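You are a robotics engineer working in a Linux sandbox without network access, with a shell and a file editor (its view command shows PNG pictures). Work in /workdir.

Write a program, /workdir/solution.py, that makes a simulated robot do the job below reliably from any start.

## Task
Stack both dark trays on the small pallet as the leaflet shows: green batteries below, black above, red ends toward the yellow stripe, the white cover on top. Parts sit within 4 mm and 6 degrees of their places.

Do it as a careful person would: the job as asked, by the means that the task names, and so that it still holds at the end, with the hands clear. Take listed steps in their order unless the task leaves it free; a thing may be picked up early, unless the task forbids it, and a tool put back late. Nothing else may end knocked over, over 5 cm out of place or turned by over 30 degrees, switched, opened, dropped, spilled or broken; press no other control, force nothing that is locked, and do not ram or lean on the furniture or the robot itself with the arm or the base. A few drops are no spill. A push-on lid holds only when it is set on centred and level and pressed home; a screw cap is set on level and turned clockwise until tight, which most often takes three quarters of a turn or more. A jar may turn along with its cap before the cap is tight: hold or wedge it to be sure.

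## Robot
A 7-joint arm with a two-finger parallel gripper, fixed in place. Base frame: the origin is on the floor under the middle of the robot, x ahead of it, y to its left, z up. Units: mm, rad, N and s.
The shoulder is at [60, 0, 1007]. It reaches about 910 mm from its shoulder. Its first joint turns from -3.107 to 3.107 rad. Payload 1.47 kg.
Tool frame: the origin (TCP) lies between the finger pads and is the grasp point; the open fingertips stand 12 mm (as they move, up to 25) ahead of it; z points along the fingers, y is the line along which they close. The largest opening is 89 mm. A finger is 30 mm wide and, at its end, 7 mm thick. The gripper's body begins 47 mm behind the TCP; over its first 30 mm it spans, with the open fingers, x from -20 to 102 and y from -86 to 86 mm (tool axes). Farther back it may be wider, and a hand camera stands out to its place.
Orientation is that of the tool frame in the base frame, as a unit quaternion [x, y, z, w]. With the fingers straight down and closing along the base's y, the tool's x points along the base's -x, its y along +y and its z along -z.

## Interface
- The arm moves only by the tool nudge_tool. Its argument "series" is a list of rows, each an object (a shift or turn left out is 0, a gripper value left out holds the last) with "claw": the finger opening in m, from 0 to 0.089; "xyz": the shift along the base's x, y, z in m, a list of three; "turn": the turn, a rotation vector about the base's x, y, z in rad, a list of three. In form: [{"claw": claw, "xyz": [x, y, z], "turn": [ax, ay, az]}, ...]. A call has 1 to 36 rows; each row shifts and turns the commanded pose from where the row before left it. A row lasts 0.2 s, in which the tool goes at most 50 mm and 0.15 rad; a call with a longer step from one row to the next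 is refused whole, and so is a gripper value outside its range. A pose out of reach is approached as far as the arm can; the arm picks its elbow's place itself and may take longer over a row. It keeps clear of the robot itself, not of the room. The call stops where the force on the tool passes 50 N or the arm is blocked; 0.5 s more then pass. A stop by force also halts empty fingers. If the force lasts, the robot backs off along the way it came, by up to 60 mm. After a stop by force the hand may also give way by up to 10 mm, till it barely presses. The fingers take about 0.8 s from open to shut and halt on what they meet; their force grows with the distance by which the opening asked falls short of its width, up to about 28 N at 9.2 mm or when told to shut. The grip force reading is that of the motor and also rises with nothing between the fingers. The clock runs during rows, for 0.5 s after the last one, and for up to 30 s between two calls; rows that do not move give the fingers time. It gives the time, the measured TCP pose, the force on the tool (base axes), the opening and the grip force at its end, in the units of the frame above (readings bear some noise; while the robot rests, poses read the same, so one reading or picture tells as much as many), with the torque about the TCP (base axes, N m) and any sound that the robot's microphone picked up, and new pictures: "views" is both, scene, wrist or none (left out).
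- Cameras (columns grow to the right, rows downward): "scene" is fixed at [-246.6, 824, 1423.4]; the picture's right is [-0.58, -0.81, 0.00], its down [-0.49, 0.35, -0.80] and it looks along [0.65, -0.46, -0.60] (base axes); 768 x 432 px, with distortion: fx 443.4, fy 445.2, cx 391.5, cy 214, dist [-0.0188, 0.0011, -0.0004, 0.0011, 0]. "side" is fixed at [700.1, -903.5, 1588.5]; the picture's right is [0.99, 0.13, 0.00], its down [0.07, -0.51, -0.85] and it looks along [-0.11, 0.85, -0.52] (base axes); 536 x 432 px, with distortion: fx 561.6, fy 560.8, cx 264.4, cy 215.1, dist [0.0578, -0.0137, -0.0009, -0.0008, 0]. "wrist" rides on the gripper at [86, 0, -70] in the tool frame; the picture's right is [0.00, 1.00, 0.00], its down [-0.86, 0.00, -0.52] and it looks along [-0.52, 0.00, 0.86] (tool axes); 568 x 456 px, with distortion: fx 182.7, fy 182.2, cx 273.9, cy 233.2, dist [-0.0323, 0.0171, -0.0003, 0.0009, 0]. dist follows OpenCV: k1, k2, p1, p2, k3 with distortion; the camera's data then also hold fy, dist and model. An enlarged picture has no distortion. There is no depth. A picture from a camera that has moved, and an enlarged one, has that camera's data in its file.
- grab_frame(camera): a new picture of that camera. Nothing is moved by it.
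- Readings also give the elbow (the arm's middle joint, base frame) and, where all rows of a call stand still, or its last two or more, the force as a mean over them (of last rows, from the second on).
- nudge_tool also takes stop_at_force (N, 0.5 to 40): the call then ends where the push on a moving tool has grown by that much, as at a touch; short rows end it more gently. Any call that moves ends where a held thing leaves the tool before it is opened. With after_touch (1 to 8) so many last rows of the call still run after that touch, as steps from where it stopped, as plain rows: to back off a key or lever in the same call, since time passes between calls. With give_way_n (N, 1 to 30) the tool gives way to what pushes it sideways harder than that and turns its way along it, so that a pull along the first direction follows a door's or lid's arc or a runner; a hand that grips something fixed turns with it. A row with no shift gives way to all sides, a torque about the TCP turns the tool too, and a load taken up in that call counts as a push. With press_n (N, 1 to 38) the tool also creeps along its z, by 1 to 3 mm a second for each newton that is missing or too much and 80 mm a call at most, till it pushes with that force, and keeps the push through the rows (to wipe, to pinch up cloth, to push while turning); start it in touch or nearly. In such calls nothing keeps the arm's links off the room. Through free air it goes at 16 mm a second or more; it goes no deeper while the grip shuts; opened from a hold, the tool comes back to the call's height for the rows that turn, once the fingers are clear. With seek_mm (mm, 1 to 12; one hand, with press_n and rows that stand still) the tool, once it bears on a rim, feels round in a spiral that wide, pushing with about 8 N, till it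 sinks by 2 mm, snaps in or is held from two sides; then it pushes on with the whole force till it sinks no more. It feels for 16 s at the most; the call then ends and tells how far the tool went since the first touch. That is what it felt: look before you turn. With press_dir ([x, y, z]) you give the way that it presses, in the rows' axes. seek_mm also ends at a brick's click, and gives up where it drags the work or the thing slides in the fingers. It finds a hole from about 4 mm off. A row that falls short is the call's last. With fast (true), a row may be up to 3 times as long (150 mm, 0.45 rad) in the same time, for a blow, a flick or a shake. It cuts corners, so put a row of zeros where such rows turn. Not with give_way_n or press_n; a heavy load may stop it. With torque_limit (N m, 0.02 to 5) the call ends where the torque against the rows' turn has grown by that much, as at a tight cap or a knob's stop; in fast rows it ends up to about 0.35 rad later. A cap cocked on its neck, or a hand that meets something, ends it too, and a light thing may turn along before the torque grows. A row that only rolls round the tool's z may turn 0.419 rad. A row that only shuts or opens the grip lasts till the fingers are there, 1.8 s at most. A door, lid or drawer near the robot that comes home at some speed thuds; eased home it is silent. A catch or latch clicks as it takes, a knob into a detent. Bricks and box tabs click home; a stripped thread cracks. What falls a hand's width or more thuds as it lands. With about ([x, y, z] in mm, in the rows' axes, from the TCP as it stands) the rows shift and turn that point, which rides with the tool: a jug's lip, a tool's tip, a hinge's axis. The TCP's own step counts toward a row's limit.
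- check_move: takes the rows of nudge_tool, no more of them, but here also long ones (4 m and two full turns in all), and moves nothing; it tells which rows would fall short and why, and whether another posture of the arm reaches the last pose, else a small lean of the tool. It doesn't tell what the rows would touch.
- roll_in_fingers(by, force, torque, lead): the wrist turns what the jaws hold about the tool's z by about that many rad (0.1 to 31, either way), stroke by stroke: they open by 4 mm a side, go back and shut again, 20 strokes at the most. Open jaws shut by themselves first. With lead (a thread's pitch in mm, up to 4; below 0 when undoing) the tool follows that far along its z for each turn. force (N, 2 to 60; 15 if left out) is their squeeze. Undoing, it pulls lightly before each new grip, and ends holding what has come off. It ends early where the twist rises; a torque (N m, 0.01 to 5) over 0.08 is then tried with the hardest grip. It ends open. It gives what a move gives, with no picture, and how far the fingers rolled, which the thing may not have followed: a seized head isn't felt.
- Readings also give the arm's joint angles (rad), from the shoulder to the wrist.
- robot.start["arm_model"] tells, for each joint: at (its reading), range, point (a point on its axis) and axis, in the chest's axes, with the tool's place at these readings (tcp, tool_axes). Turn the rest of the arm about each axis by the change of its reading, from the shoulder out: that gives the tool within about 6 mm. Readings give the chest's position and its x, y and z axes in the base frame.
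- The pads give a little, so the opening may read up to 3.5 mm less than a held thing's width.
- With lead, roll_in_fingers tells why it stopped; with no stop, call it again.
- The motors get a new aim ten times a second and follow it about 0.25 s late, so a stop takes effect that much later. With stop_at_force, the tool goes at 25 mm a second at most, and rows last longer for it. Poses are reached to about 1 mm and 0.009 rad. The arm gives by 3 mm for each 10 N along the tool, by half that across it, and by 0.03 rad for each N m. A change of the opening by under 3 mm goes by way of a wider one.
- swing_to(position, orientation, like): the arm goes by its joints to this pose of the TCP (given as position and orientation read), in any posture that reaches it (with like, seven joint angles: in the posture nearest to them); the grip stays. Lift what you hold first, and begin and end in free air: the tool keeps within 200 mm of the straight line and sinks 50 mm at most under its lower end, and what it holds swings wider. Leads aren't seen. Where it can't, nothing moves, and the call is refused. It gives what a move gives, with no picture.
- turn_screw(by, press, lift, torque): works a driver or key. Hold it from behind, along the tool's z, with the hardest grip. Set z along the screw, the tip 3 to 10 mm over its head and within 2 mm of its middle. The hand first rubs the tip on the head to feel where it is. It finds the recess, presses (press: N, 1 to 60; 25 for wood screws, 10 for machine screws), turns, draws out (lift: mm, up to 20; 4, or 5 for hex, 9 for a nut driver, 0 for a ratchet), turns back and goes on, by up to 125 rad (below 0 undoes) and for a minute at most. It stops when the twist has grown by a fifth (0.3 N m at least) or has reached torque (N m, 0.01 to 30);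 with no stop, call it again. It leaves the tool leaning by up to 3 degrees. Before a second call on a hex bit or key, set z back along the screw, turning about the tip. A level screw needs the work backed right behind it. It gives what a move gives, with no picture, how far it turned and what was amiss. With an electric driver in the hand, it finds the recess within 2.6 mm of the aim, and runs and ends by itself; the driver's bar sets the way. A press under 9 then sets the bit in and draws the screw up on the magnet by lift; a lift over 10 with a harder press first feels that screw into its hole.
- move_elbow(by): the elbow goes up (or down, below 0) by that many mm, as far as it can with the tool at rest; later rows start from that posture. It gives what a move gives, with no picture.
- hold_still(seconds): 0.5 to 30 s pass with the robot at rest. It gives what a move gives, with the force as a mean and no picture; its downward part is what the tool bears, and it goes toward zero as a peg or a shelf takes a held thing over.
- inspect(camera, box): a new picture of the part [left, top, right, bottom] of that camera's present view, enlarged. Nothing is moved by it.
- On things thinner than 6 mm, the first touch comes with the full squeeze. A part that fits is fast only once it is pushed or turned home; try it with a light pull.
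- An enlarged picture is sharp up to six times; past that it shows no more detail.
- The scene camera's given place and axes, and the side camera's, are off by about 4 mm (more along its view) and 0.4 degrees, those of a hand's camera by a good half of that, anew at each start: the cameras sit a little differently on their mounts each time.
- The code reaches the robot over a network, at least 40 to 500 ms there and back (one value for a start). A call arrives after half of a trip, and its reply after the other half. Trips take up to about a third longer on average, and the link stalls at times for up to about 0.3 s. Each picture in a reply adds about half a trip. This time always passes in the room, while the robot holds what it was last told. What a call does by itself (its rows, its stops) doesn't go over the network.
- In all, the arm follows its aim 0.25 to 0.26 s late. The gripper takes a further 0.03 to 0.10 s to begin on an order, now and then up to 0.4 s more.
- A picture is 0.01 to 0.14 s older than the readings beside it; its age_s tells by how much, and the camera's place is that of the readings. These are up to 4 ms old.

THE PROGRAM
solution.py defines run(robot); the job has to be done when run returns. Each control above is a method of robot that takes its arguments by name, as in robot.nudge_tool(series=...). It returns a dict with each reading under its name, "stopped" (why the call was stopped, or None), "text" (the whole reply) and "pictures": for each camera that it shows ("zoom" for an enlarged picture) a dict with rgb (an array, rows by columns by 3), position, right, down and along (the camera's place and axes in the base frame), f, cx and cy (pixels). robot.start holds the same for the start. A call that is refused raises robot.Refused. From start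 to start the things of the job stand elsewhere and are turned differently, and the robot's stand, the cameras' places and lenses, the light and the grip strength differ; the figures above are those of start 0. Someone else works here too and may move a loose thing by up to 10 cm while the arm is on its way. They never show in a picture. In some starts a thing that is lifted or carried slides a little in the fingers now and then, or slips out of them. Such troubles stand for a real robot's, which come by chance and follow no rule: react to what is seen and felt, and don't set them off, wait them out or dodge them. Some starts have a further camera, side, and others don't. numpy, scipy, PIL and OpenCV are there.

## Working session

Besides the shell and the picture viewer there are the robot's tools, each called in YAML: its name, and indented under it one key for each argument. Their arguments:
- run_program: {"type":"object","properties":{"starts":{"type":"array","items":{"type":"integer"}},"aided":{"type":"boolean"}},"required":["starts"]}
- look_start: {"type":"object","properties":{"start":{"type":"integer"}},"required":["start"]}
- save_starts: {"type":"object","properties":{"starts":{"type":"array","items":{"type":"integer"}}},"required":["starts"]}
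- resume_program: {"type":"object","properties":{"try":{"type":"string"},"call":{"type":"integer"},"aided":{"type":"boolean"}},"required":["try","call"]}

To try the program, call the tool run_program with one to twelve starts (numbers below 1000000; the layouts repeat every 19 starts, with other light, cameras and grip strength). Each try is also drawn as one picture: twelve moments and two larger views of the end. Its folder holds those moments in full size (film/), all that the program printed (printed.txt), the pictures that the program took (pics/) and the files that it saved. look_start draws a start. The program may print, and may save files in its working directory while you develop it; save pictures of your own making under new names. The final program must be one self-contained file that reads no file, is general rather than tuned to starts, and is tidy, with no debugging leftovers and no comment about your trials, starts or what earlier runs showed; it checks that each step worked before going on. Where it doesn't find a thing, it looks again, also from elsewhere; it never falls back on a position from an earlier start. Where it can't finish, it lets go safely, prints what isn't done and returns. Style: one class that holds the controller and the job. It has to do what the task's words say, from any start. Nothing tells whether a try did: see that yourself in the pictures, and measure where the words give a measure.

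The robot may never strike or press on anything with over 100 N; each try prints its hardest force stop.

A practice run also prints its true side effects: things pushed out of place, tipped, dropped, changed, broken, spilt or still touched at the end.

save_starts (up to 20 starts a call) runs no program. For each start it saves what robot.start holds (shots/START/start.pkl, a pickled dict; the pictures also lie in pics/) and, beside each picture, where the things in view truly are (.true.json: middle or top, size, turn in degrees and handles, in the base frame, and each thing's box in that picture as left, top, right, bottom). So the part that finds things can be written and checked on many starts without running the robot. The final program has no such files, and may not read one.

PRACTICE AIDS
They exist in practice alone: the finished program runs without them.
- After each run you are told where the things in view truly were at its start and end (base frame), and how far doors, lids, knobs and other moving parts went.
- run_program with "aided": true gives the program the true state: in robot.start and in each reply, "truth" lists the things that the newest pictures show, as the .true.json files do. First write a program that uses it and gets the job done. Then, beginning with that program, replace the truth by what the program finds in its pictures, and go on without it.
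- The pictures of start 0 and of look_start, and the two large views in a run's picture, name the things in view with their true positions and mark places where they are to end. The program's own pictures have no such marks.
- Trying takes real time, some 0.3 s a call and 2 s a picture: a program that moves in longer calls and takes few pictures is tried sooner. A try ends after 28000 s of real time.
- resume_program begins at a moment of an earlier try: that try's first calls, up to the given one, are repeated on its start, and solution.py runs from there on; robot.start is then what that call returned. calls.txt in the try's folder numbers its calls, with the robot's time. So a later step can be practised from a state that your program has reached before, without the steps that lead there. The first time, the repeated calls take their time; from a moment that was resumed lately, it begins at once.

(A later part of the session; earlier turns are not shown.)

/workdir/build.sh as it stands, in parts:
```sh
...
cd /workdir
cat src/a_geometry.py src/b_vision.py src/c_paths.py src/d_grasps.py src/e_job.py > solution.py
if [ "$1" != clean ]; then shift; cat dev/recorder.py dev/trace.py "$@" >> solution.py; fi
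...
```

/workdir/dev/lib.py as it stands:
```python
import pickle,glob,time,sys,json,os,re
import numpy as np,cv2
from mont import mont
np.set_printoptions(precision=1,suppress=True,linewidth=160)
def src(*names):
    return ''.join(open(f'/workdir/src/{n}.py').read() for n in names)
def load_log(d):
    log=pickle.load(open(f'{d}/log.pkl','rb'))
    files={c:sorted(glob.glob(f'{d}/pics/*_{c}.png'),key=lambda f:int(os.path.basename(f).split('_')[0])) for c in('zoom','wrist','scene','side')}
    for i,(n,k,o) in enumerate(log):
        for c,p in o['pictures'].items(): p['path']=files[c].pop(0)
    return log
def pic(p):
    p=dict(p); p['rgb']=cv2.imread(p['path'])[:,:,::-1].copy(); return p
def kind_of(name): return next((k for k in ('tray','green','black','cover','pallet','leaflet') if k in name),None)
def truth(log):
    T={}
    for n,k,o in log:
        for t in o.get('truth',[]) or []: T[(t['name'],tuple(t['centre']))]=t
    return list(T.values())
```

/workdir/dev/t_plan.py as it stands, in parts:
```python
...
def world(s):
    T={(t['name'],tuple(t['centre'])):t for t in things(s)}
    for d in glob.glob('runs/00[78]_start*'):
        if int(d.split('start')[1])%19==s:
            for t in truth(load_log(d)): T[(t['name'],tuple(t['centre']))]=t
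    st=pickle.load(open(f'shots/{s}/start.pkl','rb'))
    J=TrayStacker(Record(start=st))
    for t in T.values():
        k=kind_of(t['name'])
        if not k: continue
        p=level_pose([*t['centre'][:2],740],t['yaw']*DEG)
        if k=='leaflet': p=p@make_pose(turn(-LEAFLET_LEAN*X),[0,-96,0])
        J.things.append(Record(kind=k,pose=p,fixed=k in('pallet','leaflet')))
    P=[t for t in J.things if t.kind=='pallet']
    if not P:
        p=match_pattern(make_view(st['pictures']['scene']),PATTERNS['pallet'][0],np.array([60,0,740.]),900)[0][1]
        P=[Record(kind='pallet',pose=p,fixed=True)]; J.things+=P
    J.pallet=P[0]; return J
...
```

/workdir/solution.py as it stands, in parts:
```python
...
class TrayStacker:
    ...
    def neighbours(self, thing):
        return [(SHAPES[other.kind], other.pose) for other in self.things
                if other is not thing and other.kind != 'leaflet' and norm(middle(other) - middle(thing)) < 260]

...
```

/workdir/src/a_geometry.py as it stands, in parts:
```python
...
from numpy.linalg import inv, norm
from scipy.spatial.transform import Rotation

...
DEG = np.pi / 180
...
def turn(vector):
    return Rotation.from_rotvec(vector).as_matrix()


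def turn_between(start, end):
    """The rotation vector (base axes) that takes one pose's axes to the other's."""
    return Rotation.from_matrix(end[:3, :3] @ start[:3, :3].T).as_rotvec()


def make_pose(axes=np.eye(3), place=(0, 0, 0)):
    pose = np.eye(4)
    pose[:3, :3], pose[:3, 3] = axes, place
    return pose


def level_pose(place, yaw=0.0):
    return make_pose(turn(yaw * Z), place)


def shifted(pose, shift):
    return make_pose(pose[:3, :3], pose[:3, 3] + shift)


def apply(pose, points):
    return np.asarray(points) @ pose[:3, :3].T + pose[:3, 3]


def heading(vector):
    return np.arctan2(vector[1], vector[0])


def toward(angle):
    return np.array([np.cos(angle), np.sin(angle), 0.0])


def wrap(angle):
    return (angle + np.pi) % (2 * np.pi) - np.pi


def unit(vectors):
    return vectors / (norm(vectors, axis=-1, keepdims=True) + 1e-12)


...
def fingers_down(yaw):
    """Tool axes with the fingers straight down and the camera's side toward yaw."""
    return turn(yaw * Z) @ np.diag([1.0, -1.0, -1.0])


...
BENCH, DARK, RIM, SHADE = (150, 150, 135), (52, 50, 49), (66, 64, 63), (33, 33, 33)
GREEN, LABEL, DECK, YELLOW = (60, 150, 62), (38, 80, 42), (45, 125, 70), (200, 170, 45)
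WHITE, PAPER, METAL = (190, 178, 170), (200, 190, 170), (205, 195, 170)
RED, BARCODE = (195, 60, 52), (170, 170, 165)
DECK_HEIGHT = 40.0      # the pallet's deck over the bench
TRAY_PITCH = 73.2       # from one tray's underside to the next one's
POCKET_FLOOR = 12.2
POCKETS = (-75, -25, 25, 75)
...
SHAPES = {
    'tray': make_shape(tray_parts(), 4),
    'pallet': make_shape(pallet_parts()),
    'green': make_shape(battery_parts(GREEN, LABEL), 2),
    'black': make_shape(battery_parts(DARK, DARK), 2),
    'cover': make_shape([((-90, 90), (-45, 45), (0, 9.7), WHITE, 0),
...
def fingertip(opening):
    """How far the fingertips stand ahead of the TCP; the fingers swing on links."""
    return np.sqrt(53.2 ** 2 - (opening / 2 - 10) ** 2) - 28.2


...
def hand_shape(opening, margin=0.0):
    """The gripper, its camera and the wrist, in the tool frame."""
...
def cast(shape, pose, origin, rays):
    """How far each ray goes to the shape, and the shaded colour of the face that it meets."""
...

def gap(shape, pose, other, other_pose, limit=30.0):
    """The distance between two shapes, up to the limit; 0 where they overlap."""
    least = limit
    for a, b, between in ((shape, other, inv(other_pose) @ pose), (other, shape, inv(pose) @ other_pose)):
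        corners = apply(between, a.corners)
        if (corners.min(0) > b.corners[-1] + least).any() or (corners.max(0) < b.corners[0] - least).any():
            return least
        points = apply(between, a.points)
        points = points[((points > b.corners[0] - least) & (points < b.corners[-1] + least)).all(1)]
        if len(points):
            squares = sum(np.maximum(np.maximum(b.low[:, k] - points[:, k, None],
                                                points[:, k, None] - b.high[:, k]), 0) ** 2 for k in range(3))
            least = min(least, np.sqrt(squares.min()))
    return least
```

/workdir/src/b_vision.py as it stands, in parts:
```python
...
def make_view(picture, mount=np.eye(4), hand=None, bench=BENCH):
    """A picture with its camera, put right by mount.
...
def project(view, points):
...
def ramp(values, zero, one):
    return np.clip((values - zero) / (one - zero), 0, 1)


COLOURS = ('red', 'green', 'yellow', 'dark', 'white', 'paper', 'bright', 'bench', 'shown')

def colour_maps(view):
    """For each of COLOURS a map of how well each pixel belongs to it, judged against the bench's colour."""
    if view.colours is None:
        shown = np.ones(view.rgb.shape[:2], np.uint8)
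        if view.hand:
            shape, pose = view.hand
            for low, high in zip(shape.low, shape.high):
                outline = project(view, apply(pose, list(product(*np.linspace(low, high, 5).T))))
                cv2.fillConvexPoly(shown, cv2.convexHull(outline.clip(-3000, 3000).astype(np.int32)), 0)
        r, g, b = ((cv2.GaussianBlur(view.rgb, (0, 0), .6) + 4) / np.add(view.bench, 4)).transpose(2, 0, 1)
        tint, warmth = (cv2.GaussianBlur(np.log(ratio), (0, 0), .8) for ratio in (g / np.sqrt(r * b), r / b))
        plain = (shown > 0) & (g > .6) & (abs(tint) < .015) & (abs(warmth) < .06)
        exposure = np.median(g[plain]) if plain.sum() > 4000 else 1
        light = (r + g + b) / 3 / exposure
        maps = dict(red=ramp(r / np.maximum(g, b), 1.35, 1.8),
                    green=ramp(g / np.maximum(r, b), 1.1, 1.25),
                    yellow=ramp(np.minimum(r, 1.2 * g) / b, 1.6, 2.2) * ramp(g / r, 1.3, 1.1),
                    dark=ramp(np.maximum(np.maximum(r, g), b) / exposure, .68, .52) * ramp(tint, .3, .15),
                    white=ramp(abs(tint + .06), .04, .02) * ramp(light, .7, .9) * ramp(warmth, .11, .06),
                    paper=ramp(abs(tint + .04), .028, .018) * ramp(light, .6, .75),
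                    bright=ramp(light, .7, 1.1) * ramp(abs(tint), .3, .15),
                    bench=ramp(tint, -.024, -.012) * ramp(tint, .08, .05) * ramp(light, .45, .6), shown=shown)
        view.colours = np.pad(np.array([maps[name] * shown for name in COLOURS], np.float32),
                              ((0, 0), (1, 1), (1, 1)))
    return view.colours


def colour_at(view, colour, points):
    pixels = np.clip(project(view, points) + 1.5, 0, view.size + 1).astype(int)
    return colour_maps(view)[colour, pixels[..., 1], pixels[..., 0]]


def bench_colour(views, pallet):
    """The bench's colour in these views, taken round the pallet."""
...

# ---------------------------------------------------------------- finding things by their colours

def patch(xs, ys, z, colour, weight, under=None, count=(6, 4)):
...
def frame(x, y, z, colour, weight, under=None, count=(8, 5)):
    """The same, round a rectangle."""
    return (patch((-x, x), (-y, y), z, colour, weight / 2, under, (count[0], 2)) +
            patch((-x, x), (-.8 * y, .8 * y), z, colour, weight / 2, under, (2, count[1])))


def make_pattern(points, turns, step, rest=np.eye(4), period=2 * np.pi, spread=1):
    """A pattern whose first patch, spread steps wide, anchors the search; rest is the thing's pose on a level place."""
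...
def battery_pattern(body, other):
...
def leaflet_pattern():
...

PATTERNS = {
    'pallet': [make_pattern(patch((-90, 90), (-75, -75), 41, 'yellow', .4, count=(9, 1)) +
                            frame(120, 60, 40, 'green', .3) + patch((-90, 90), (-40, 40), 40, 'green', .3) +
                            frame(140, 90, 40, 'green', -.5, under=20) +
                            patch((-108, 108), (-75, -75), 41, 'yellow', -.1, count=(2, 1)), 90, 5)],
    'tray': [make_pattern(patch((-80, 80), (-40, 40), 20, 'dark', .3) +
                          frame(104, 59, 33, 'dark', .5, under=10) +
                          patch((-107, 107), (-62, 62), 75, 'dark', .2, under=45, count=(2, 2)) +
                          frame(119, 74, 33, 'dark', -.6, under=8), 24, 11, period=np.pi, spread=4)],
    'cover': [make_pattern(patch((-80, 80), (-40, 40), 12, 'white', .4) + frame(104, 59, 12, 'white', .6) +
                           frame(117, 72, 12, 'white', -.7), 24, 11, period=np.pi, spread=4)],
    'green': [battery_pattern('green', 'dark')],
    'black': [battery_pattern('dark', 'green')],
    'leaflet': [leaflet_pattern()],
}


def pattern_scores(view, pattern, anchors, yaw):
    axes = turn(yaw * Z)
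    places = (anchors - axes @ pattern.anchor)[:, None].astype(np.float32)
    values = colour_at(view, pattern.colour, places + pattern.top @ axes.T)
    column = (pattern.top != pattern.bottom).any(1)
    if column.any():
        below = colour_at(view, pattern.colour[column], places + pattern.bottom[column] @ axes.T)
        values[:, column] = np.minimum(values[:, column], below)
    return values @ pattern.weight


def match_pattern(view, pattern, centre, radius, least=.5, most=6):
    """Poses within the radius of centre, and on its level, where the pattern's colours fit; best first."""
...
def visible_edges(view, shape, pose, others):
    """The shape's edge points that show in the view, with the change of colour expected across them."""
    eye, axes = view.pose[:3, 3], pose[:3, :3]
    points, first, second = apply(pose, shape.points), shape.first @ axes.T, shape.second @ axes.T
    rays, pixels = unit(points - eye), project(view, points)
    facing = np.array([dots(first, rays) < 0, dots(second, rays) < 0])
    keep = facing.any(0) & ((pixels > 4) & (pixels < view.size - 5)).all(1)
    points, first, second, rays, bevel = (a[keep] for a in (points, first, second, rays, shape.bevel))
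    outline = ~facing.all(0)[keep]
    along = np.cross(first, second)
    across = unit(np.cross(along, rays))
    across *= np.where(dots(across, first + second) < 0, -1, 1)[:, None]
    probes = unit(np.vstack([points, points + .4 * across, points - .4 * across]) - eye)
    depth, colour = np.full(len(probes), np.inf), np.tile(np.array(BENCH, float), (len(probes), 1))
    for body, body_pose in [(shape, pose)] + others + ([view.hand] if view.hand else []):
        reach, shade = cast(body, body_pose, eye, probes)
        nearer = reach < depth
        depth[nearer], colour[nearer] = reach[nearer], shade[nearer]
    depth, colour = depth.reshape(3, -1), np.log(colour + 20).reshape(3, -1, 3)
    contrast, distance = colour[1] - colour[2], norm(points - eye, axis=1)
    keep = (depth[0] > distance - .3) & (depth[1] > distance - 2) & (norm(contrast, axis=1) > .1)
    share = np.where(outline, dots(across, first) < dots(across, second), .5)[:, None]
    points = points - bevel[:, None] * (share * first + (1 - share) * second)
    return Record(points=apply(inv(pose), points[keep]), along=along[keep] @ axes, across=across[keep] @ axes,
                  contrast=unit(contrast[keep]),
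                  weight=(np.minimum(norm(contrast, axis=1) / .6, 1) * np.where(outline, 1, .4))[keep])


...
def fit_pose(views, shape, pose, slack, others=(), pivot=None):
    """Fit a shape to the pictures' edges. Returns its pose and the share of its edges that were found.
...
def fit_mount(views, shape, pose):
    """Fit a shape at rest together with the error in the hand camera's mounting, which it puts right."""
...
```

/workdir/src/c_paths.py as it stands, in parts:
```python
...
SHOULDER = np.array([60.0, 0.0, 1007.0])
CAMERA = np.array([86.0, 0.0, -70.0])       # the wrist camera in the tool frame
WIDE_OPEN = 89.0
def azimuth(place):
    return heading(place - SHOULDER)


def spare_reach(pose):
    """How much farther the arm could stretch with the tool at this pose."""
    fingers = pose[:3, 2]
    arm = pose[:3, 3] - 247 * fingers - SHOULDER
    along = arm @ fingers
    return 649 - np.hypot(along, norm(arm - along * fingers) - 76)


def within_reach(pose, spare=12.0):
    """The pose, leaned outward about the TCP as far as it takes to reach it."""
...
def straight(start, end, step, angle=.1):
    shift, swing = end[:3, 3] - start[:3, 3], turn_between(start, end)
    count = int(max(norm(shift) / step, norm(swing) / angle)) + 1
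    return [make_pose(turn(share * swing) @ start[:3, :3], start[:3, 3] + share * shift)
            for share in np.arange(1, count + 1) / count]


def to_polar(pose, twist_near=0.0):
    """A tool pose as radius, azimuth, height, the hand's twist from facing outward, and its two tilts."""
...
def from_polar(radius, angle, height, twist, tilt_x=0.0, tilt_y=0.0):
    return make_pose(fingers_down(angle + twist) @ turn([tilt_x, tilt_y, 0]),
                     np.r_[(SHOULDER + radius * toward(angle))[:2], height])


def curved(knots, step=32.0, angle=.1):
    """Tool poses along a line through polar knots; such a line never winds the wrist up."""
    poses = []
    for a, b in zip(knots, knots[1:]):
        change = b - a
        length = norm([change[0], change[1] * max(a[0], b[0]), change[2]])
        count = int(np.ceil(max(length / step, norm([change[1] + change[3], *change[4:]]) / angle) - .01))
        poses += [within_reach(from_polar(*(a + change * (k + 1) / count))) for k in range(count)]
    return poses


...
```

```bash
cd /workdir; python3 - <<'E'
p='src/a_geometry.py'; s=open(p).read()
s=s.replace('''def gap(shape''','''def cast_all(bodies, origin, rays):
    """The same for a list of (shape, pose); a ray that meets none of them shows the bench."""
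    depth, colour = np.full(len(rays), np.inf), np.tile(np.array(BENCH, float), (len(rays), 1))
    for shape, pose in bodies:
        reach, shade = cast(shape, pose, origin, rays)
        nearer = reach < depth
        depth[nearer], colour[nearer] = reach[nearer], shade[nearer]
    return depth, colour


def gap(shape''')
s=s.replace("from scipy.spatial.transform","from scipy.ndimage import maximum_filter\nfrom scipy.spatial.transform")
open(p,'w').write(s)

p='src/b_vision.py'; s=open(p).read()
s=s.replace("""    depth, colour = np.full(len(probes), np.inf), np.tile(np.array(BENCH, float), (len(probes), 1))
    for body, body_pose in [(shape, pose)] + others + ([view.hand] if view.hand else []):
        reach, shade = cast(body, body_pose, eye, probes)
        nearer = reach < depth
        depth[nearer], colour[nearer] = reach[nearer], shade[nearer]
""","""    depth, colour = cast_all([(shape, pose)] + others + ([view.hand] if view.hand else []), eye, probes)
""")
s=s.replace("'paper', 'bright', 'bench', 'shown')","'paper', 'pale', 'bright', 'bench', 'shown')")
s=s.replace("""                    bright=ramp(""","""                    pale=ramp(light, .5, .7) * ramp(abs(tint), .3, .15),
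                    bright=ramp(""")
s=s.replace('''# ---------------------------------------------------------------- finding things by their colours
''','''def bare_places(views, centre, room, count=4):
    """Places round centre, at a handy distance from the robot, where the bench is seen bare for this far."""
    line = np.arange(-600, 601, 10)
    grid = np.stack(np.meshgrid(line, line, [0]), -1)[:, :, 0] + centre
    bare = np.max([colour_at(view, COLOURS.index('bench'), grid) for view in views], 0) > .5
    clear = 10 * cv2.distanceTransform(cv2.medianBlur(bare.astype(np.uint8), 3), cv2.DIST_L2, 5)
    remote = abs(norm((grid - SHOULDER)[..., :2], axis=-1) - 540)
    worth = np.where((clear > room) & (remote < 170), np.minimum(clear, room + 60) - remote / 4, 0)
    places = []
    while worth.max() > 0 and len(places) < count:
        places.append(grid.reshape(-1, 3)[worth.argmax()])
        worth[norm(grid - places[-1], axis=-1) < 80] = 0
    return places


# ---------------------------------------------------------------- finding standing things by their colours
''')
s=s.rstrip('\n')+'''


# ---------------------------------------------------------------- finding a thing however it lies

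LOOKS = {RED: ('red', 8), METAL: ('pale', 12), BARCODE: ('pale', 4), GREEN: ('green', 1), LABEL: ('green', 1),
         WHITE: ('white', 1)}
ANCHORS = {'tray': ('dark', (0, 0, 20), 45 * DEG), 'cover': ('white', (0, 0, 12), 45 * DEG),
           'green': ('red', (-37.5, 0, 56), np.pi), 'black': ('red', (-37.5, 0, 56), np.pi)}    # colour, place, tilt


@lru_cache(maxsize=None)
def skin(kind, count=220):
    """Points on a thing's surface with their normals and colours; its telling marks get more of them."""
    shape, random, rows = SHAPES[kind], np.random.default_rng(0), []
    for low, high, colour in zip(shape.low, shape.high, shape.colour):
        name, stress = LOOKS.get(tuple(colour), ('dark', 1))
        for normal in (X, Y, Z, -X, -Y, -Z):
            points = random.uniform(low, high, (int(stress * (high - low)[normal == 0].prod() / 10), 3))
            points = np.where(normal == 0, points, np.where(normal > 0, high, low))
            outer = (points + .02 * normal)[:, None]
            rows += [np.r_[point, normal, COLOURS.index(name)]
                     for point in points[~((outer > shape.low) & (outer < shape.high)).all(2).any(1)]]
    rows = random.permutation(rows)[:count].astype(np.float32)
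    return Record(points=rows[:, :3], normals=rows[:, 3:6], colour=rows[:, 6].astype(int))


def make_evidence(view, bodies):
    """For each colour, how much each pixel of an enlarged view speaks for something besides the known bodies."""
    count = view.size // 4
    pixels = (np.dstack(np.meshgrid(*map(np.arange, count))) + .5) * view.size / count - .5
    rays = np.dstack([(pixels - view.centre) / view.focal, np.ones(count[::-1])]) @ view.pose[:3, :3].T
    drawn = np.c_[cast_all(bodies, view.pose[:3, 3], rays.reshape(-1, 3))].reshape(*count[::-1], 4)
    drawn = cv2.resize(drawn.astype(np.float32), view.size.tolist(), interpolation=cv2.INTER_NEAREST)
    expected = colour_maps(Record(rgb=drawn[..., 1:].copy(), hand=None, bench=BENCH, colours=None))
    seen = colour_maps(view)
    return Record(view=view, depth=np.pad(drawn[..., 0], 1),
                  maps=seen * (1.6 - .85 * maximum_filter(expected, (1, 9, 9))) - .6 * seen[COLOURS.index('shown')])


def weigh(evidence, colour, local):
    """The evidence for points of these colours, given in the camera's frame (x, y, z along the last axis but one)."""
    view, depth = evidence.view, np.maximum(local[..., 2, :], 1)
    column, row = (np.clip(local[..., k, :] / depth * float(view.focal[k]) + float(view.centre[k] + 1.5),
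                           0, int(view.size[k]) + 1).astype(int) for k in (0, 1))
    return evidence.maps[colour, row, column] * (depth < evidence.depth[row, column] + 4)


def skin_scores(evidence, kind, axes, places):
    """How well the thing would explain the views at each of many poses; 1 at best."""
    surface, total = skin(kind), 0
    for one in evidence:
        camera = one.view.pose
        turned = (camera[:3, :3].T @ axes).astype(np.float32)
        origins = ((places - camera[:3, 3]) @ camera[:3, :3]).astype(np.float32)
        facing = np.maximum(-np.einsum('ni,nij->nj', unit(origins), turned) @ surface.normals.T, 0)
        total += (facing * weigh(one, surface.colour, turned @ surface.points.T + origins[..., None])).mean(1)
    return 4 * total / len(evidence)


def likely_poses(evidence, kind, centre, radius, count=3):
    """The poses round centre, which lies on the bench, that best explain the colours; found by breeding guesses."""
    colour, anchor, tilt = ANCHORS[kind]
    random = np.random.default_rng(0)
    spots = centre + random.uniform((-radius, -radius, 0), (radius, radius, 260), (400000, 3))
    votes = sum(weigh(one, COLOURS.index(colour), apply(inv(one.view.pose), spots).T).clip(0) for one in evidence)
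    if votes.max() < 1.3:
        return []
    spots = random.choice(spots, 12000, p=votes.astype(float) ** 5 / (votes.astype(float) ** 5).sum())
    angles = random.uniform((0, np.cos(tilt), 0), (2 * np.pi, 1, 2 * np.pi), (len(spots), 3))
    axes = Rotation.from_euler('zxz', np.c_[angles[:, 0], np.arccos(angles[:, 1]), angles[:, 2]]).as_matrix()
    corners = SHAPES[kind].corners
    size = norm(corners[-1] - corners[0])
    for spread in (.22, .16, .11, .08, .055, .04, .03, 0):
        places = spots - axes @ anchor
        sunk = np.maximum(centre[2] - 3 - places[:, 2] - (axes[:, 2] @ corners.T).min(1), 0)
        order = (sunk / 50 - skin_scores(evidence, kind, axes, places)).argsort()
        cells = np.c_[spots / size * 3, axes[:, :, 0] * 1.5, axes[:, :, 2] * 1.5][order].round()
        _, leaders, family = np.unique(cells, axis=0, return_index=True, return_inverse=True)
        leaders = np.sort(leaders)[:int(4 + 250 * spread)]
        if spread:
            parents = order[np.tile(leaders, 2400 // len(leaders))]
            noise = random.normal(0, spread, (len(parents), 6)) * (np.arange(len(parents)) >= len(leaders))[:, None]
            spots, axes = spots[parents] + noise[:, :3] * size / 4, turn(noise[:, 3:]) @ axes[parents]
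    return [make_pose(axes[k], places[k]) for k in order[leaders[:count]]]


'''
s=s.replace("        _, leaders, family = np.unique(cells, axis=0, return_index=True, return_inverse=True)\n        leaders = np.sort(leaders)[:int(4 + 250 * spread)]\n","        leaders = np.sort(np.unique(cells, axis=0, return_index=True)[1])[:int(4 + 250 * spread)]\n")
open(p,'w').write(s)

p='src/c_paths.py'; s=open(p).read()
s=s[:s.index('def curved(')]+'''def curved(knots, step, angle=.1):
    """Tool poses along a line through polar knots; such a line never winds the wrist up."""
    poses = []
    for a, b in zip(knots, knots[1:]):
        change = b - a
        length = norm([change[0], change[1] * max(a[0], b[0]), change[2]])
        count = int(np.ceil(max(length / step, norm([change[1] + change[3], *change[4:]]) / angle) - .01))
        poses += [within_reach(from_polar(*(a + change * (k + 1) / count))) for k in range(count)]
    return poses


def map_cells(points):
    return tuple((points[:, :2] / 5 + 250).clip(0, 499).astype(int).T)


def height_map(things, bench):
    """For each cell the top of what stands within 20 mm of it; the stack and the leaflet get a wider berth."""
    heights = np.full((500, 500), bench)
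    for thing in things:
        points = apply(thing.pose, SHAPES[thing.kind].points)
        np.maximum.at(heights, map_cells(points), points[:, 2] + 9 * thing.fixed)
    return cv2.dilate(heights, cv2.getStructuringElement(cv2.MORPH_ELLIPSE, (9, 9)))


def arch(poses, points, heights, floor):
    """Raise polar knots till the points (tool frame) pass over the heights and the floor, with ramps between."""
    knots = poses.copy()
    for knot in knots:
        for _ in range(4):
            places = apply(within_reach(from_polar(*knot)), points)
            lack = (np.maximum(heights[map_cells(places)], floor) - places[:, 2]).max() + 16
            if lack < 1:
                break
            knot[2] += lack
    run = np.r_[0, np.hypot(np.diff(knots[:, 0]), np.diff(knots[:, 1]) * knots[1:, 0]).cumsum()]
    knots[:, 2] = (knots[:, 2] - 1.5 * abs(run[:, None] - run)).max(1)
    return knots


def looking_at(target, axes, distance, slant=12 * DEG):
    """The tool pose whose camera has the target in the open part of its view; it leans out if it must."""
    for lean in np.arange(0, 60, 2) * DEG:
        leaned = turn(lean * np.cross(toward(azimuth(target)), Z)) @ axes
        pose = make_pose(leaned, target - leaned @ (CAMERA + distance * np.array([-np.sin(slant), 0, np.cos(slant)])))
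        if spare_reach(pose) > 15:
            break
    return pose


'''
s=s.replace("def arch(poses,","def arch(knots,").replace("knots = poses.copy()","knots = knots.copy()")
open(p,'w').write(s)

open('src/d_grasps.py','w').write('''# ---------------------------------------------------------------- grasps and places

STEEPEST = np.cos(56 * DEG)     # the fingers never lean more than this from straight down
ENTRY = {'tray': 8, 'cover': 8, 'green': 14, 'black': 14}     # how deep each kind sinks into its place


def grasps_on(top, closing, width, room, depth, slides, leans, cost=0.0, give=1.0, up=Z):
    """Grasps from above on a rib of this width, as tool poses in the thing's frame.

    The fingers open by room more than the width and reach depth below top. They may slide along the rib,
    lean along it (degrees; above 0 the camera rises) and stand up to give degrees askew.
    """
    grasps = []
    for side, slide, lean in product((1, -1), slides, np.multiply(leans, DEG)):
        along = np.cross(side * closing, -up)
        axes = np.c_[along, side * closing, -up] @ turn(lean * Y)
        tip = top + slide * along - (depth - 14 * abs(np.sin(lean))) * up
        grasps.append(Record(pose=make_pose(axes, tip - fingertip(width) * axes[:, 2]), width=width, up=up,
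                             opening=min(width + room, WIDE_OPEN), give=give * DEG,
                             cost=cost + abs(slide - 12 * np.sin(lean)) / 20 + abs(lean) * 3))
    return grasps


def tray_grasps():
    leans = range(0, 36, 5)
    grasps = grasps_on(26 * Z, X, 83.3, 6, 11, (-30, -15, 0), leans)
    for side in (-1, 1):
        grasps += grasps_on(26 * Z + side * 25 * X, X, 33.3, 6, 11, (-30, -15, 0), leans, cost=1.5)
        grasps += grasps_on(40.2 * Z + side * 63 * Y, Y, 4, 11, 13, (-30, -15, 0, 15), leans, cost=4)
    return grasps


def battery_grasps():
    """Grasps on a battery with any face up; those that lean far serve to turn it over by a quarter."""
    half, grasps = np.array([48, 12.5, 29]), []
    for face, closing, depths in ((Z, Y, (32, 16)), (X, Y, (48, 25)), (Y, Z, (21, 14))):
        slides = np.array([-.8, -.5, -.25, 0, .25, .5, .8]) * (half @ (1 - face - closing))
        for up, depth, room in product((face, -face), depths, (14, 7)):
            grasps += grasps_on(29 * Z + half * up, closing, 2 * half @ closing, room, depth, slides,
                                (-45, -15, -8, 0, 8, 16, 24, 38, 45, 52), 3 * (depth < depths[0]) + (room < 14), 10, up)
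    return grasps


GRASPS = {'tray': tray_grasps(), 'green': battery_grasps(), 'black': battery_grasps(),
          'cover': grasps_on(38 * Z, Y, 16.2, 16, 22, (-15, 0, 15), (0, 10, 20, 30))}


def strain(tool):
    """Grows as the hand twists toward the end of its last joint's travel or points back at the robot."""
    twist = abs(to_polar(tool)[3]) / DEG
    return twist / 400 + max(twist - 130, 0) / 20 + 3 * max(-tool[:3, 2] @ toward(azimuth(tool[:3, 3])), 0)


def way_out(tool):
    """The steepest direction in which the open fingers can slide off what stands between them."""
    return unit(Z - tool[2, 1] * tool[:3, 1])


def resting_poses(kind, place, up):
    """The poses, turned all round, of a thing that rests at a place with this face up."""
    axes = turn(np.cross(up, Z) * np.pi / 2)
    corners = SHAPES[kind].corners @ axes.T
    rest = make_pose(axes, -np.r_[corners.mean(0)[:2], corners[:, 2].min()])
    return [level_pose(place, yaw * DEG) @ rest for yaw in range(0, 360, 30)]


def both_ways(pose):
    return [pose, pose @ level_pose((0, 0, 0), np.pi)]


def middle(thing):
    return apply(thing.pose, SHAPES[thing.kind].corners.mean(0))


def outline(thing, margin):
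    corners = SHAPES[thing.kind].corners
    return apply(thing.pose, corners + margin * np.sign(corners - corners.mean(0)))


def apart(thing, other):
    return norm(middle(thing) - middle(other))


def same_place(thing, other):
    """Whether two things of one build would overlap."""
    shape, local = SHAPES[thing.kind], apply(inv(thing.pose), middle(other))
    return ((shape.corners == SHAPES[other.kind].corners).all() and
            ((local > shape.corners[0] - 5) & (local < shape.corners[-1] + 5)).all())


def is_at(thing, goals, limit):
    """Whether a thing sits at one of the goals, at most limit aside."""
    goal = min(goals, key=lambda goal: norm(turn_between(goal, thing.pose)))
    off = middle(thing) - apply(goal, SHAPES[thing.kind].corners.mean(0))
    return norm(off[:2]) < limit and abs(off[2]) < 3.5 and norm(turn_between(goal, thing.pose)) < limit * DEG


''')
E
cat > src/e_job.py <<'E'
# ---------------------------------------------------------------- the controller and the job

COUNTS = {'tray': 2, 'cover': 1, 'green': 4, 'black': 4}
SUPPORT = {'tray': .38, 'cover': .45, 'green': .5, 'black': .5}     # the share of a thing's edges that must show
NAMES = {'tray': 'a tray', 'cover': 'the cover', 'green': 'a green battery', 'black': 'a black battery'}


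def slack(shift, lift, tilt, spin):
    """How far a thing at rest may be from its supposed pose (mm and degrees)."""
    return np.array([shift, shift, lift, tilt * DEG, tilt * DEG, spin * DEG])


class TrayStacker:
    """Drives the arm, keeps track of the things on the bench, and builds the stack.

    A step that does not work raises RuntimeError; place() then looks again and tries anew.
    """

    def __init__(self, robot):
        self.robot = robot
        self.note(robot.start)
        self.lens = make_view(robot.start['pictures']['wrist'])
        self.camera = inv(self.tool) @ self.lens.pose
        self.mount = np.eye(4)
        self.bench_colour, self.bench_height = BENCH, 740.0
        self.things, self.pallet, self.held = [], None, None
        self.failed_grasps = []

    # ------------------------------------------------------------ moving

    def note(self, reply):
        self.reply = reply
        self.tool = make_pose(Rotation.from_quat(reply['orientation']).as_matrix(), reply['position'])

    def grips(self, grasp):
        return max(grasp.width - 4.5, grasp.width / 2) < self.reply['width'] < grasp.width + 3

    def follow(self, poses, touch=None):
        """Take the tool through the poses. With touch (N), stop at a touch and tell whether there was one."""
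        poses = [self.tool] + poses
        rows = [{'xyz': ((b[:3, 3] - a[:3, 3]) / 1000).tolist(), 'turn': turn_between(a, b).tolist()}
                for a, b in zip(poses, poses[1:])]
        for first in range(0, len(rows), 36):
            self.note(self.robot.nudge_tool(series=rows[first:first + 36], **({'stop_at_force': touch} if touch else {})))
            if self.held and not self.grips(self.held.grasp):
                raise RuntimeError('it slipped out of the fingers')
            if self.reply['stopped']:
                if touch:
                    return True
                raise RuntimeError(self.reply['stopped'])
        if norm(self.tool[:3, 3] - poses[-1][:3, 3]) > 15 or norm(turn_between(self.tool, poses[-1])) > 4 * DEG:
            raise RuntimeError('the arm fell short')
        return False

    def move(self, goal, step, touch=None):
        poses = [within_reach(pose, 6) for pose in straight(self.tool, goal, step, .06)]
        return self.follow(poses + poses[-1:], touch)

    def creep(self, goal, step=5.0):
        """Move gently and tell whether something stopped the tool; one touch alone may be a jolt of the arm."""
        return self.move(goal, step, 6) and self.move(goal, 2, 6)

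    def settle(self, goal):
        """Bring the tool to a near goal as exactly as the arm allows; tells whether something is in the way."""
        for _ in range(4):
            if self.creep(goal):
                return True
            if norm(self.tool[:3, 3] - goal[:3, 3]) < .8 and norm(turn_between(self.tool, goal)) < .5 * DEG:
                break
        return False

    def set_opening(self, opening):
        self.note(self.robot.nudge_tool(series=[{'claw': opening / 1000}]))

    def travel(self, goal):
        """Go to the goal, or as near above it as clears all known things and any battery standing anywhere."""
        start = to_polar(self.tool, -self.reply['joint angles'][6])
        change = to_polar(goal, start[3] / 15) - start
        step = 22 if self.held else 32
        length = np.hypot(change[0], change[1] * max(start[0], start[0] + change[0]))
        shares = np.linspace(0, 1, int(max(length / step, norm([change[1] + change[3], *change[4:]]) / .09)) + 2)
        knots = start + np.outer(shares, change)
        heights = height_map([thing for thing in self.things if thing is not self.held], self.bench_height)
        hand = hand_shape(round(self.reply['width'])).points
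        if self.held:
            knots = self.carrying_way(knots, hand, heights)
        else:
            knots = arch(knots, hand, heights, self.bench_height + 66)
        rise, poses = curved([start, knots[0]], step), curved(knots, 1.3 * step)
        poses = rise + rise[-1:] + poses + [within_reach(from_polar(*knots[-1]))] * 2
        self.follow(poses)

    def carrying_way(self, knots, hand, heights):
        """Bend and raise a line of knots so that the held thing passes beside things and away from the bench's edge."""
        load, ways = apply(self.held.grip, SHAPES[self.held.kind].points), []
        for bulge in (0, 40, -40, 80, -80):
            way = knots.copy()
            way[:, 0] += bulge * np.sin(np.linspace(0, np.pi, len(way)))
            way[1:-1, 2] = min(way[[0, -1], 2])
            way = arch(way, np.vstack([hand, load]), heights, self.bench_height + 58)
            tools = [from_polar(*knot) for knot in way]
            beneath = np.mean([heights[map_cells(apply(tool, load))].max() for tool in tools])
            depth = apply(inv(self.pallet.pose), [tool[:3, 3] for tool in tools])[:, 1]
            ways.append((way[:, 2].mean() + beneath + abs(bulge) / 10 + min(depth[[0, -1]]) - depth.min(), way))
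        return min(ways, key=lambda way: way[0])[1]

    def take_posture(self, angle):
        """Swing to a raised pose with the elbow upright and the wrist unwound."""
        pose = from_polar(450, angle, self.bench_height + 340, 0)
        self.note(self.robot.swing_to(position=pose[:3, 3].tolist(), like=[float(angle), 0, 0, 1.9, 0, 1.25, 0],
                                      orientation=Rotation.from_matrix(pose[:3, :3]).as_quat().tolist()))

    # ------------------------------------------------------------ seeing

    def wrist_view(self, picture):
        return make_view(picture, self.mount, (hand_shape(round(self.reply['width']), 3), self.tool), self.bench_colour)

    def look(self):
        return self.wrist_view(self.robot.grab_frame(camera='wrist')['pictures']['wrist'])

    def look_at(self, points):
        """An enlarged view that takes the points in."""
        self.lens.pose = self.tool @ self.camera @ self.mount
        pixels = project(self.lens, points)
        low = pixels.min(0).clip(0, self.lens.size - 60)
        high = pixels.max(0).clip(low + 60, self.lens.size)
        reply = self.robot.inspect(camera='wrist', box=np.r_[low, high].astype(int).tolist())
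        return self.wrist_view(reply['pictures']['zoom'])

    def views_round(self, points, distance):
        """Enlarged views of the points from five sides."""
        centre, views = points.mean(0), []
        for twist, lean, aside in ((90, 0, 50), (0, 0, 120), (0, 30, 0), (0, 0, -120), (-90, 0, -50)):
            axes = fingers_down(azimuth(centre) + twist * DEG) @ turn(lean * DEG * Y)
            self.travel(looking_at(centre - aside * axes[:, 1], axes, distance))
            views.append(self.look_at(points))
        return views

    def overview(self, twist=-90):
        """Wide views along the whole bench, each with the place beneath it."""
        views = []
        for angle in np.array([36, 14, -8, -30]) * DEG * np.sign(twist):
            self.travel(from_polar(540, azimuth(middle(self.pallet)) + angle, self.bench_height + 340, twist * DEG))
            views.append(self.look())
        return views

    def viewpoint(self, thing, tool, aside=0.0):
        """A pose to view a thing from above, with the hand twisted as at the given tool pose."""
        radius, angle, _, twist = to_polar(tool)[:4]
        axes = fingers_down(angle + twist)
        distance = 200 if thing.kind in ('green', 'black') else 250
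        return looking_at(middle(thing) + aside * axes[:, 1], axes, distance, 16 * DEG)

    def bodies(self, thing=None):
        """The shapes and poses of the known things, or of this thing's neighbours."""
        return [(SHAPES[other.kind], other.pose) for other in self.things
                if not thing or other is not thing and other.kind != 'leaflet' and apart(other, thing) < 260]

    def measure(self, thing, views, leeway, pivot=None):
        """Fit a thing's pose to the views; returns the share of its edges that were found."""
        thing.pose, support = fit_pose(views, SHAPES[thing.kind], thing.pose, leeway, self.bodies(thing), pivot)
        return support

    # ------------------------------------------------------------ knowing where things are

    def pallet_views(self):
        """Views that may show the pallet: the fixed cameras' first, then the hand's from all round."""
        yield from (make_view(picture) for name, picture in self.robot.start['pictures'].items() if name != 'wrist')
        self.take_posture(azimuth(self.tool[:3, 3]))
        for angle in (0, 35, 70, -35, -70):
            self.travel(from_polar(480, angle * DEG, self.bench_height + 340, 0, 0, 15 * DEG))
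            yield self.look()

    def find_pallet(self):
        for view in self.pallet_views():
            for _, pose in match_pattern(view, PATTERNS['pallet'], np.r_[SHOULDER[:2], self.bench_height], 850, .75, 1):
                pallet = Record(kind='pallet', pose=pose, fixed=True)
                self.take_posture(azimuth(pose[:3, 3]))
                self.travel(looking_at(middle(pallet), fingers_down(azimuth(pose[:3, 3])), 290))
                if self.measure(pallet, [self.look_at(outline(pallet, 50))], slack(30, 10, 0, 4)) > .6:
                    self.pallet = pallet
                    self.things.append(pallet)
                    return
        raise RuntimeError('the pallet is nowhere to be seen')

    def find_leaflet(self):
        """The leaflet stands tall behind the pallet, so the paths must know of it."""
        behind = apply(self.pallet.pose, 180 * Y)
        for turned in (0, 12, -12):
            self.travel(from_polar(470, azimuth(behind) + turned * DEG, self.bench_height + 340, 0, 0, 35 * DEG))
            for _, pose in match_pattern(self.look(), PATTERNS['leaflet'], behind, 220, 1.0, 3):
                self.things.append(Record(kind='leaflet', pose=pose, fixed=True))
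                return

    def calibrate(self):
        """View the pallet from several sides to learn its pose, the bench's level and how the camera sits."""
        views = self.views_round(outline(self.pallet, 35), 245)
        self.pallet.pose, self.mount = fit_mount(views, SHAPES['pallet'], self.pallet.pose)
        self.bench_height = self.pallet.pose[2, 3]
        self.bench_colour = bench_colour(views, self.pallet.pose)

    def loose(self, kind=None):
        return [thing for thing in self.things if not thing.fixed and kind in (None, thing.kind)]

    def missing(self):
        return [kind for kind, count in COUNTS.items() if sum(thing.kind == kind for thing in self.things) < count]

    def forget(self, thing):
        self.things = [other for other in self.things if other is not thing]

    def stands(self, thing):
        """Whether a thing stands upright on the bench."""
        return thing.pose[2, 2] > np.cos(3 * DEG) and abs(thing.pose[2, 3] - self.bench_height) < 3.5

    def hidden(self, view, place):
        """Whether the pallet, the stack or a fallen thing is between the camera and a place."""
        eye = view.pose[:3, 3]
        bodies = [(SHAPES[thing.kind], thing.pose) for thing in self.things if thing.fixed or not self.stands(thing)]
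        return cast_all(bodies, eye, unit(place - eye)[None])[0] < norm(place - eye)

    def detect(self, view, centre, radius):
        """Sightings of the things that stand on the bench round centre."""
        sightings = []
        for kind in COUNTS:
            for score, pose in match_pattern(view, PATTERNS[kind], np.r_[centre[:2], self.bench_height], radius, .7):
                thing = Record(kind=kind, pose=pose, fixed=False)
                if not self.hidden(view, middle(thing)):
                    thing.pose, support = fit_pose([view], SHAPES[kind], pose, slack(8, .5, 0, 5))
                    thing.quality = score + support
                    if support > .35 and thing.quality > 1.22:
                        sightings.append(thing)
        return sightings

    def learn(self, sightings):
        """Each sighting is a known thing in its old place, a missing one, or one that has been moved."""
        unseen = [thing for thing in self.loose() if self.stands(thing)]
        seen = [thing for thing in self.things if thing.fixed or not self.stands(thing)]
        known = [any(same_place(thing, sighting) for thing in unseen) for sighting in sightings]
        for _, sighting in sorted(zip(known, sightings), key=lambda pair: (-pair[0], -pair[1].quality)):
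            if any(same_place(thing, sighting) for thing in seen):
                continue
            nearest = min((thing for thing in unseen if thing.kind == sighting.kind),
                          key=lambda thing: apart(thing, sighting), default=None)
            if sighting.kind in self.missing() and not (nearest and same_place(nearest, sighting)):
                self.things.append(sighting)
            elif nearest and apart(nearest, sighting) < 140:
                nearest.pose = sighting.pose
                unseen = [thing for thing in unseen if thing is not nearest]
            seen.append(sighting)

    def survey(self, twist):
        self.learn([sighting for view in self.overview(twist) for sighting in self.detect(view, view.pose[:3, 3], 450)])

    def locate(self, views, centre):
        """The missing thing that best explains what is new in the views, if there is one."""
        evidence, found = [make_evidence(view, self.bodies()) for view in views], []
        for kind in self.missing():
            for pose in likely_poses(evidence, kind, centre, 190):
                thing = Record(kind=kind, pose=pose, fixed=False)
                support = self.measure(thing, views, slack(6, 6, 5, 5), make_pose(place=middle(thing)))
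                score = skin_scores(evidence, kind, thing.pose[None, :3, :3], thing.pose[None, :3, 3])[0]
                if support > SUPPORT[kind] and score > .12:
                    found.append((score + support, thing))
        return max(found, key=lambda pair: pair[0])[1] if found else None

    def search(self, place):
        """Look at a place from all sides: drop what is no longer there, and find missing things however they lie."""
        centre = np.r_[place[:2], self.bench_height]
        top = max([60] + [outline(thing, 0)[:, 2].max() - centre[2] + 30 for thing in self.things
                          if thing.kind != 'leaflet' and norm(middle(thing)[:2] - place[:2]) < 150])
        views = self.views_round(np.array([centre + 160 * toward(angle * DEG) + height * Z
                                           for angle, height in product(range(0, 360, 45), (0, top))]), 280)
        for thing in self.loose():
            if norm(middle(thing)[:2] - place[:2]) < 150 and self.measure(thing, views, slack(4, 2, 1, 3)) < SUPPORT[thing.kind]:
                self.forget(thing)
        while self.missing():
            thing = self.locate(views, centre)
            if not thing:
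                break
            self.things.append(thing)

    def search_from(self, place, most):
        """Search the bench, patch by patch outward from a place, till nothing is missing."""
        patches = apply(self.pallet.pose, [(x, y, 0) for x, y in product(range(-480, 481, 240), (-200, 0))])
        for patch in sorted(patches, key=lambda patch: norm(patch[:2] - place[:2]))[:most]:
            if self.missing():
                self.search(patch)

    # ------------------------------------------------------------ choosing what to do

    def clearance(self, shape, pose, things, but, limit):
        """The distance, up to the limit, from a shape to the nearest of the things."""
        for thing in things:
            if thing is not but:
                limit = gap(shape, pose, SHAPES[thing.kind], thing.pose, limit)
        return limit

    def hand_room(self, thing, pose, grasp):
        """The least gap round the hand as it comes down to a grasp on a thing at this pose."""
        hand, tool = hand_shape(round(grasp.opening)), within_reach(pose @ grasp.pose)
        room = min(8, apply(tool, hand_shape(round(grasp.width)).points)[:, 2].min() - self.bench_height)
        for rise in (0, 20, 45, 80):
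            if room > 1:
                room = self.clearance(hand, within_reach(shifted(tool, rise * way_out(tool))), self.things, thing, room)
        return room if room <= 1 or gap(hand, grasp.pose, SHAPES[thing.kind], np.eye(4), 2) > .5 else 0.0

    def grasp_options(self, thing):
        """The grasps that the arm can reach on a thing; the things nearest to the pallet are the cheapest."""
        for grasp in GRASPS[thing.kind]:
            tool = thing.pose @ grasp.pose
            if thing.pose[2, :3] @ grasp.up > .5 and -tool[2, 2] > STEEPEST:
                askew = norm(turn_between(tool, within_reach(tool)))
                if askew <= grasp.give:
                    cost = grasp.cost + 20 * askew + strain(tool) + apart(thing, self.pallet) / 200
                    yield Record(thing=thing, grasp=grasp, cost=cost + sum(grasp is other for other in self.failed_grasps))

    def plan(self, things, goals):
        """The best way to bring one of the things to one of the goals, or None."""
        best = None
        for option in sorted((option for thing in things for option in self.grasp_options(thing)), key=lambda o: o.cost):
            if best and option.cost >= best.cost:
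                break
            thing, grasp = option.thing, option.grasp
            ends = [(strain(tool), goal) for goal in goals for tool in [goal @ grasp.pose]
                    if -tool[2, 2] > STEEPEST and spare_reach(tool) > 10]
            room = self.hand_room(thing, thing.pose, grasp) if ends else 0
            for cost, goal in sorted(ends, key=lambda end: end[0])[:8 if room > 1.5 else 0]:
                if (self.hand_room(thing, goal, grasp) > 1 and
                        self.clearance(SHAPES[thing.kind], goal, self.loose(), thing, 3) > 2):
                    option.cost, option.goal, option.goals = option.cost + cost + (8 - room) / 2, goal, goals
                    best = option if not best or option.cost < best.cost else best
                    break
        return best

    def plan_aside(self, things):
        """A way to put one of the things on a bare place: upright if it can be, else on its end or its side."""
        views = self.overview() if things else []
        for faces, thing in product(([Z], [X, -X], [Y, -Y]), things):
            places = bare_places(views, self.pallet.pose[:3, 3], norm(SHAPES[thing.kind].corners[-1, :2]) + 30)
            plan = self.plan([thing], [pose for place, up in product(places, faces)
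                                       for pose in resting_poses(thing.kind, place, up)])
            if plan:
                return plan
        return None

    def next_move(self, kind, goals):
        """Fallen things go first. What cannot go to a goal goes aside, or else a neighbour that is in its way."""
        wanted = self.loose(kind)
        for things in ([thing for thing in wanted if not self.stands(thing)], wanted):
            plan = self.plan(things, goals) or self.plan_aside(things)
            if plan:
                return plan
        return self.plan_aside([other for other in self.loose() if other.kind != kind and
                                any(self.clearance(SHAPES[other.kind], other.pose, wanted, None, 40) < 40 for _ in 'x')])

    # ------------------------------------------------------------ handling

    def approach(self, plan):
        """Look at the planned thing from above and bring the fingers over it; returns the plan as it then stands."""
        thing = plan.thing
        if self.stands(thing):
            self.travel(self.viewpoint(thing, thing.pose @ plan.grasp.pose))
            self.learn(self.detect(self.look(), middle(thing), 200))
            plan = self.plan([thing], plan.goals)
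            if not plan:
                raise RuntimeError('there is no longer room to grip it')
        tool = within_reach(thing.pose @ plan.grasp.pose)
        above = shifted(tool, 50 * way_out(tool))
        self.travel(above)
        self.set_opening(plan.grasp.opening)
        if self.creep(above):
            raise RuntimeError('something is in the way')
        return plan

    def pick(self, plan):
        thing, grasp, supposed = plan.thing, plan.grasp, middle(plan.thing)
        support = self.measure(thing, [self.look_at(outline(thing, 10))], slack(5, .5, 0, 3), make_pose(place=supposed))
        if support < SUPPORT[thing.kind] or norm(middle(thing) - supposed) > 9:
            raise RuntimeError('it is no longer where it was seen')
        tool = within_reach(thing.pose @ grasp.pose)
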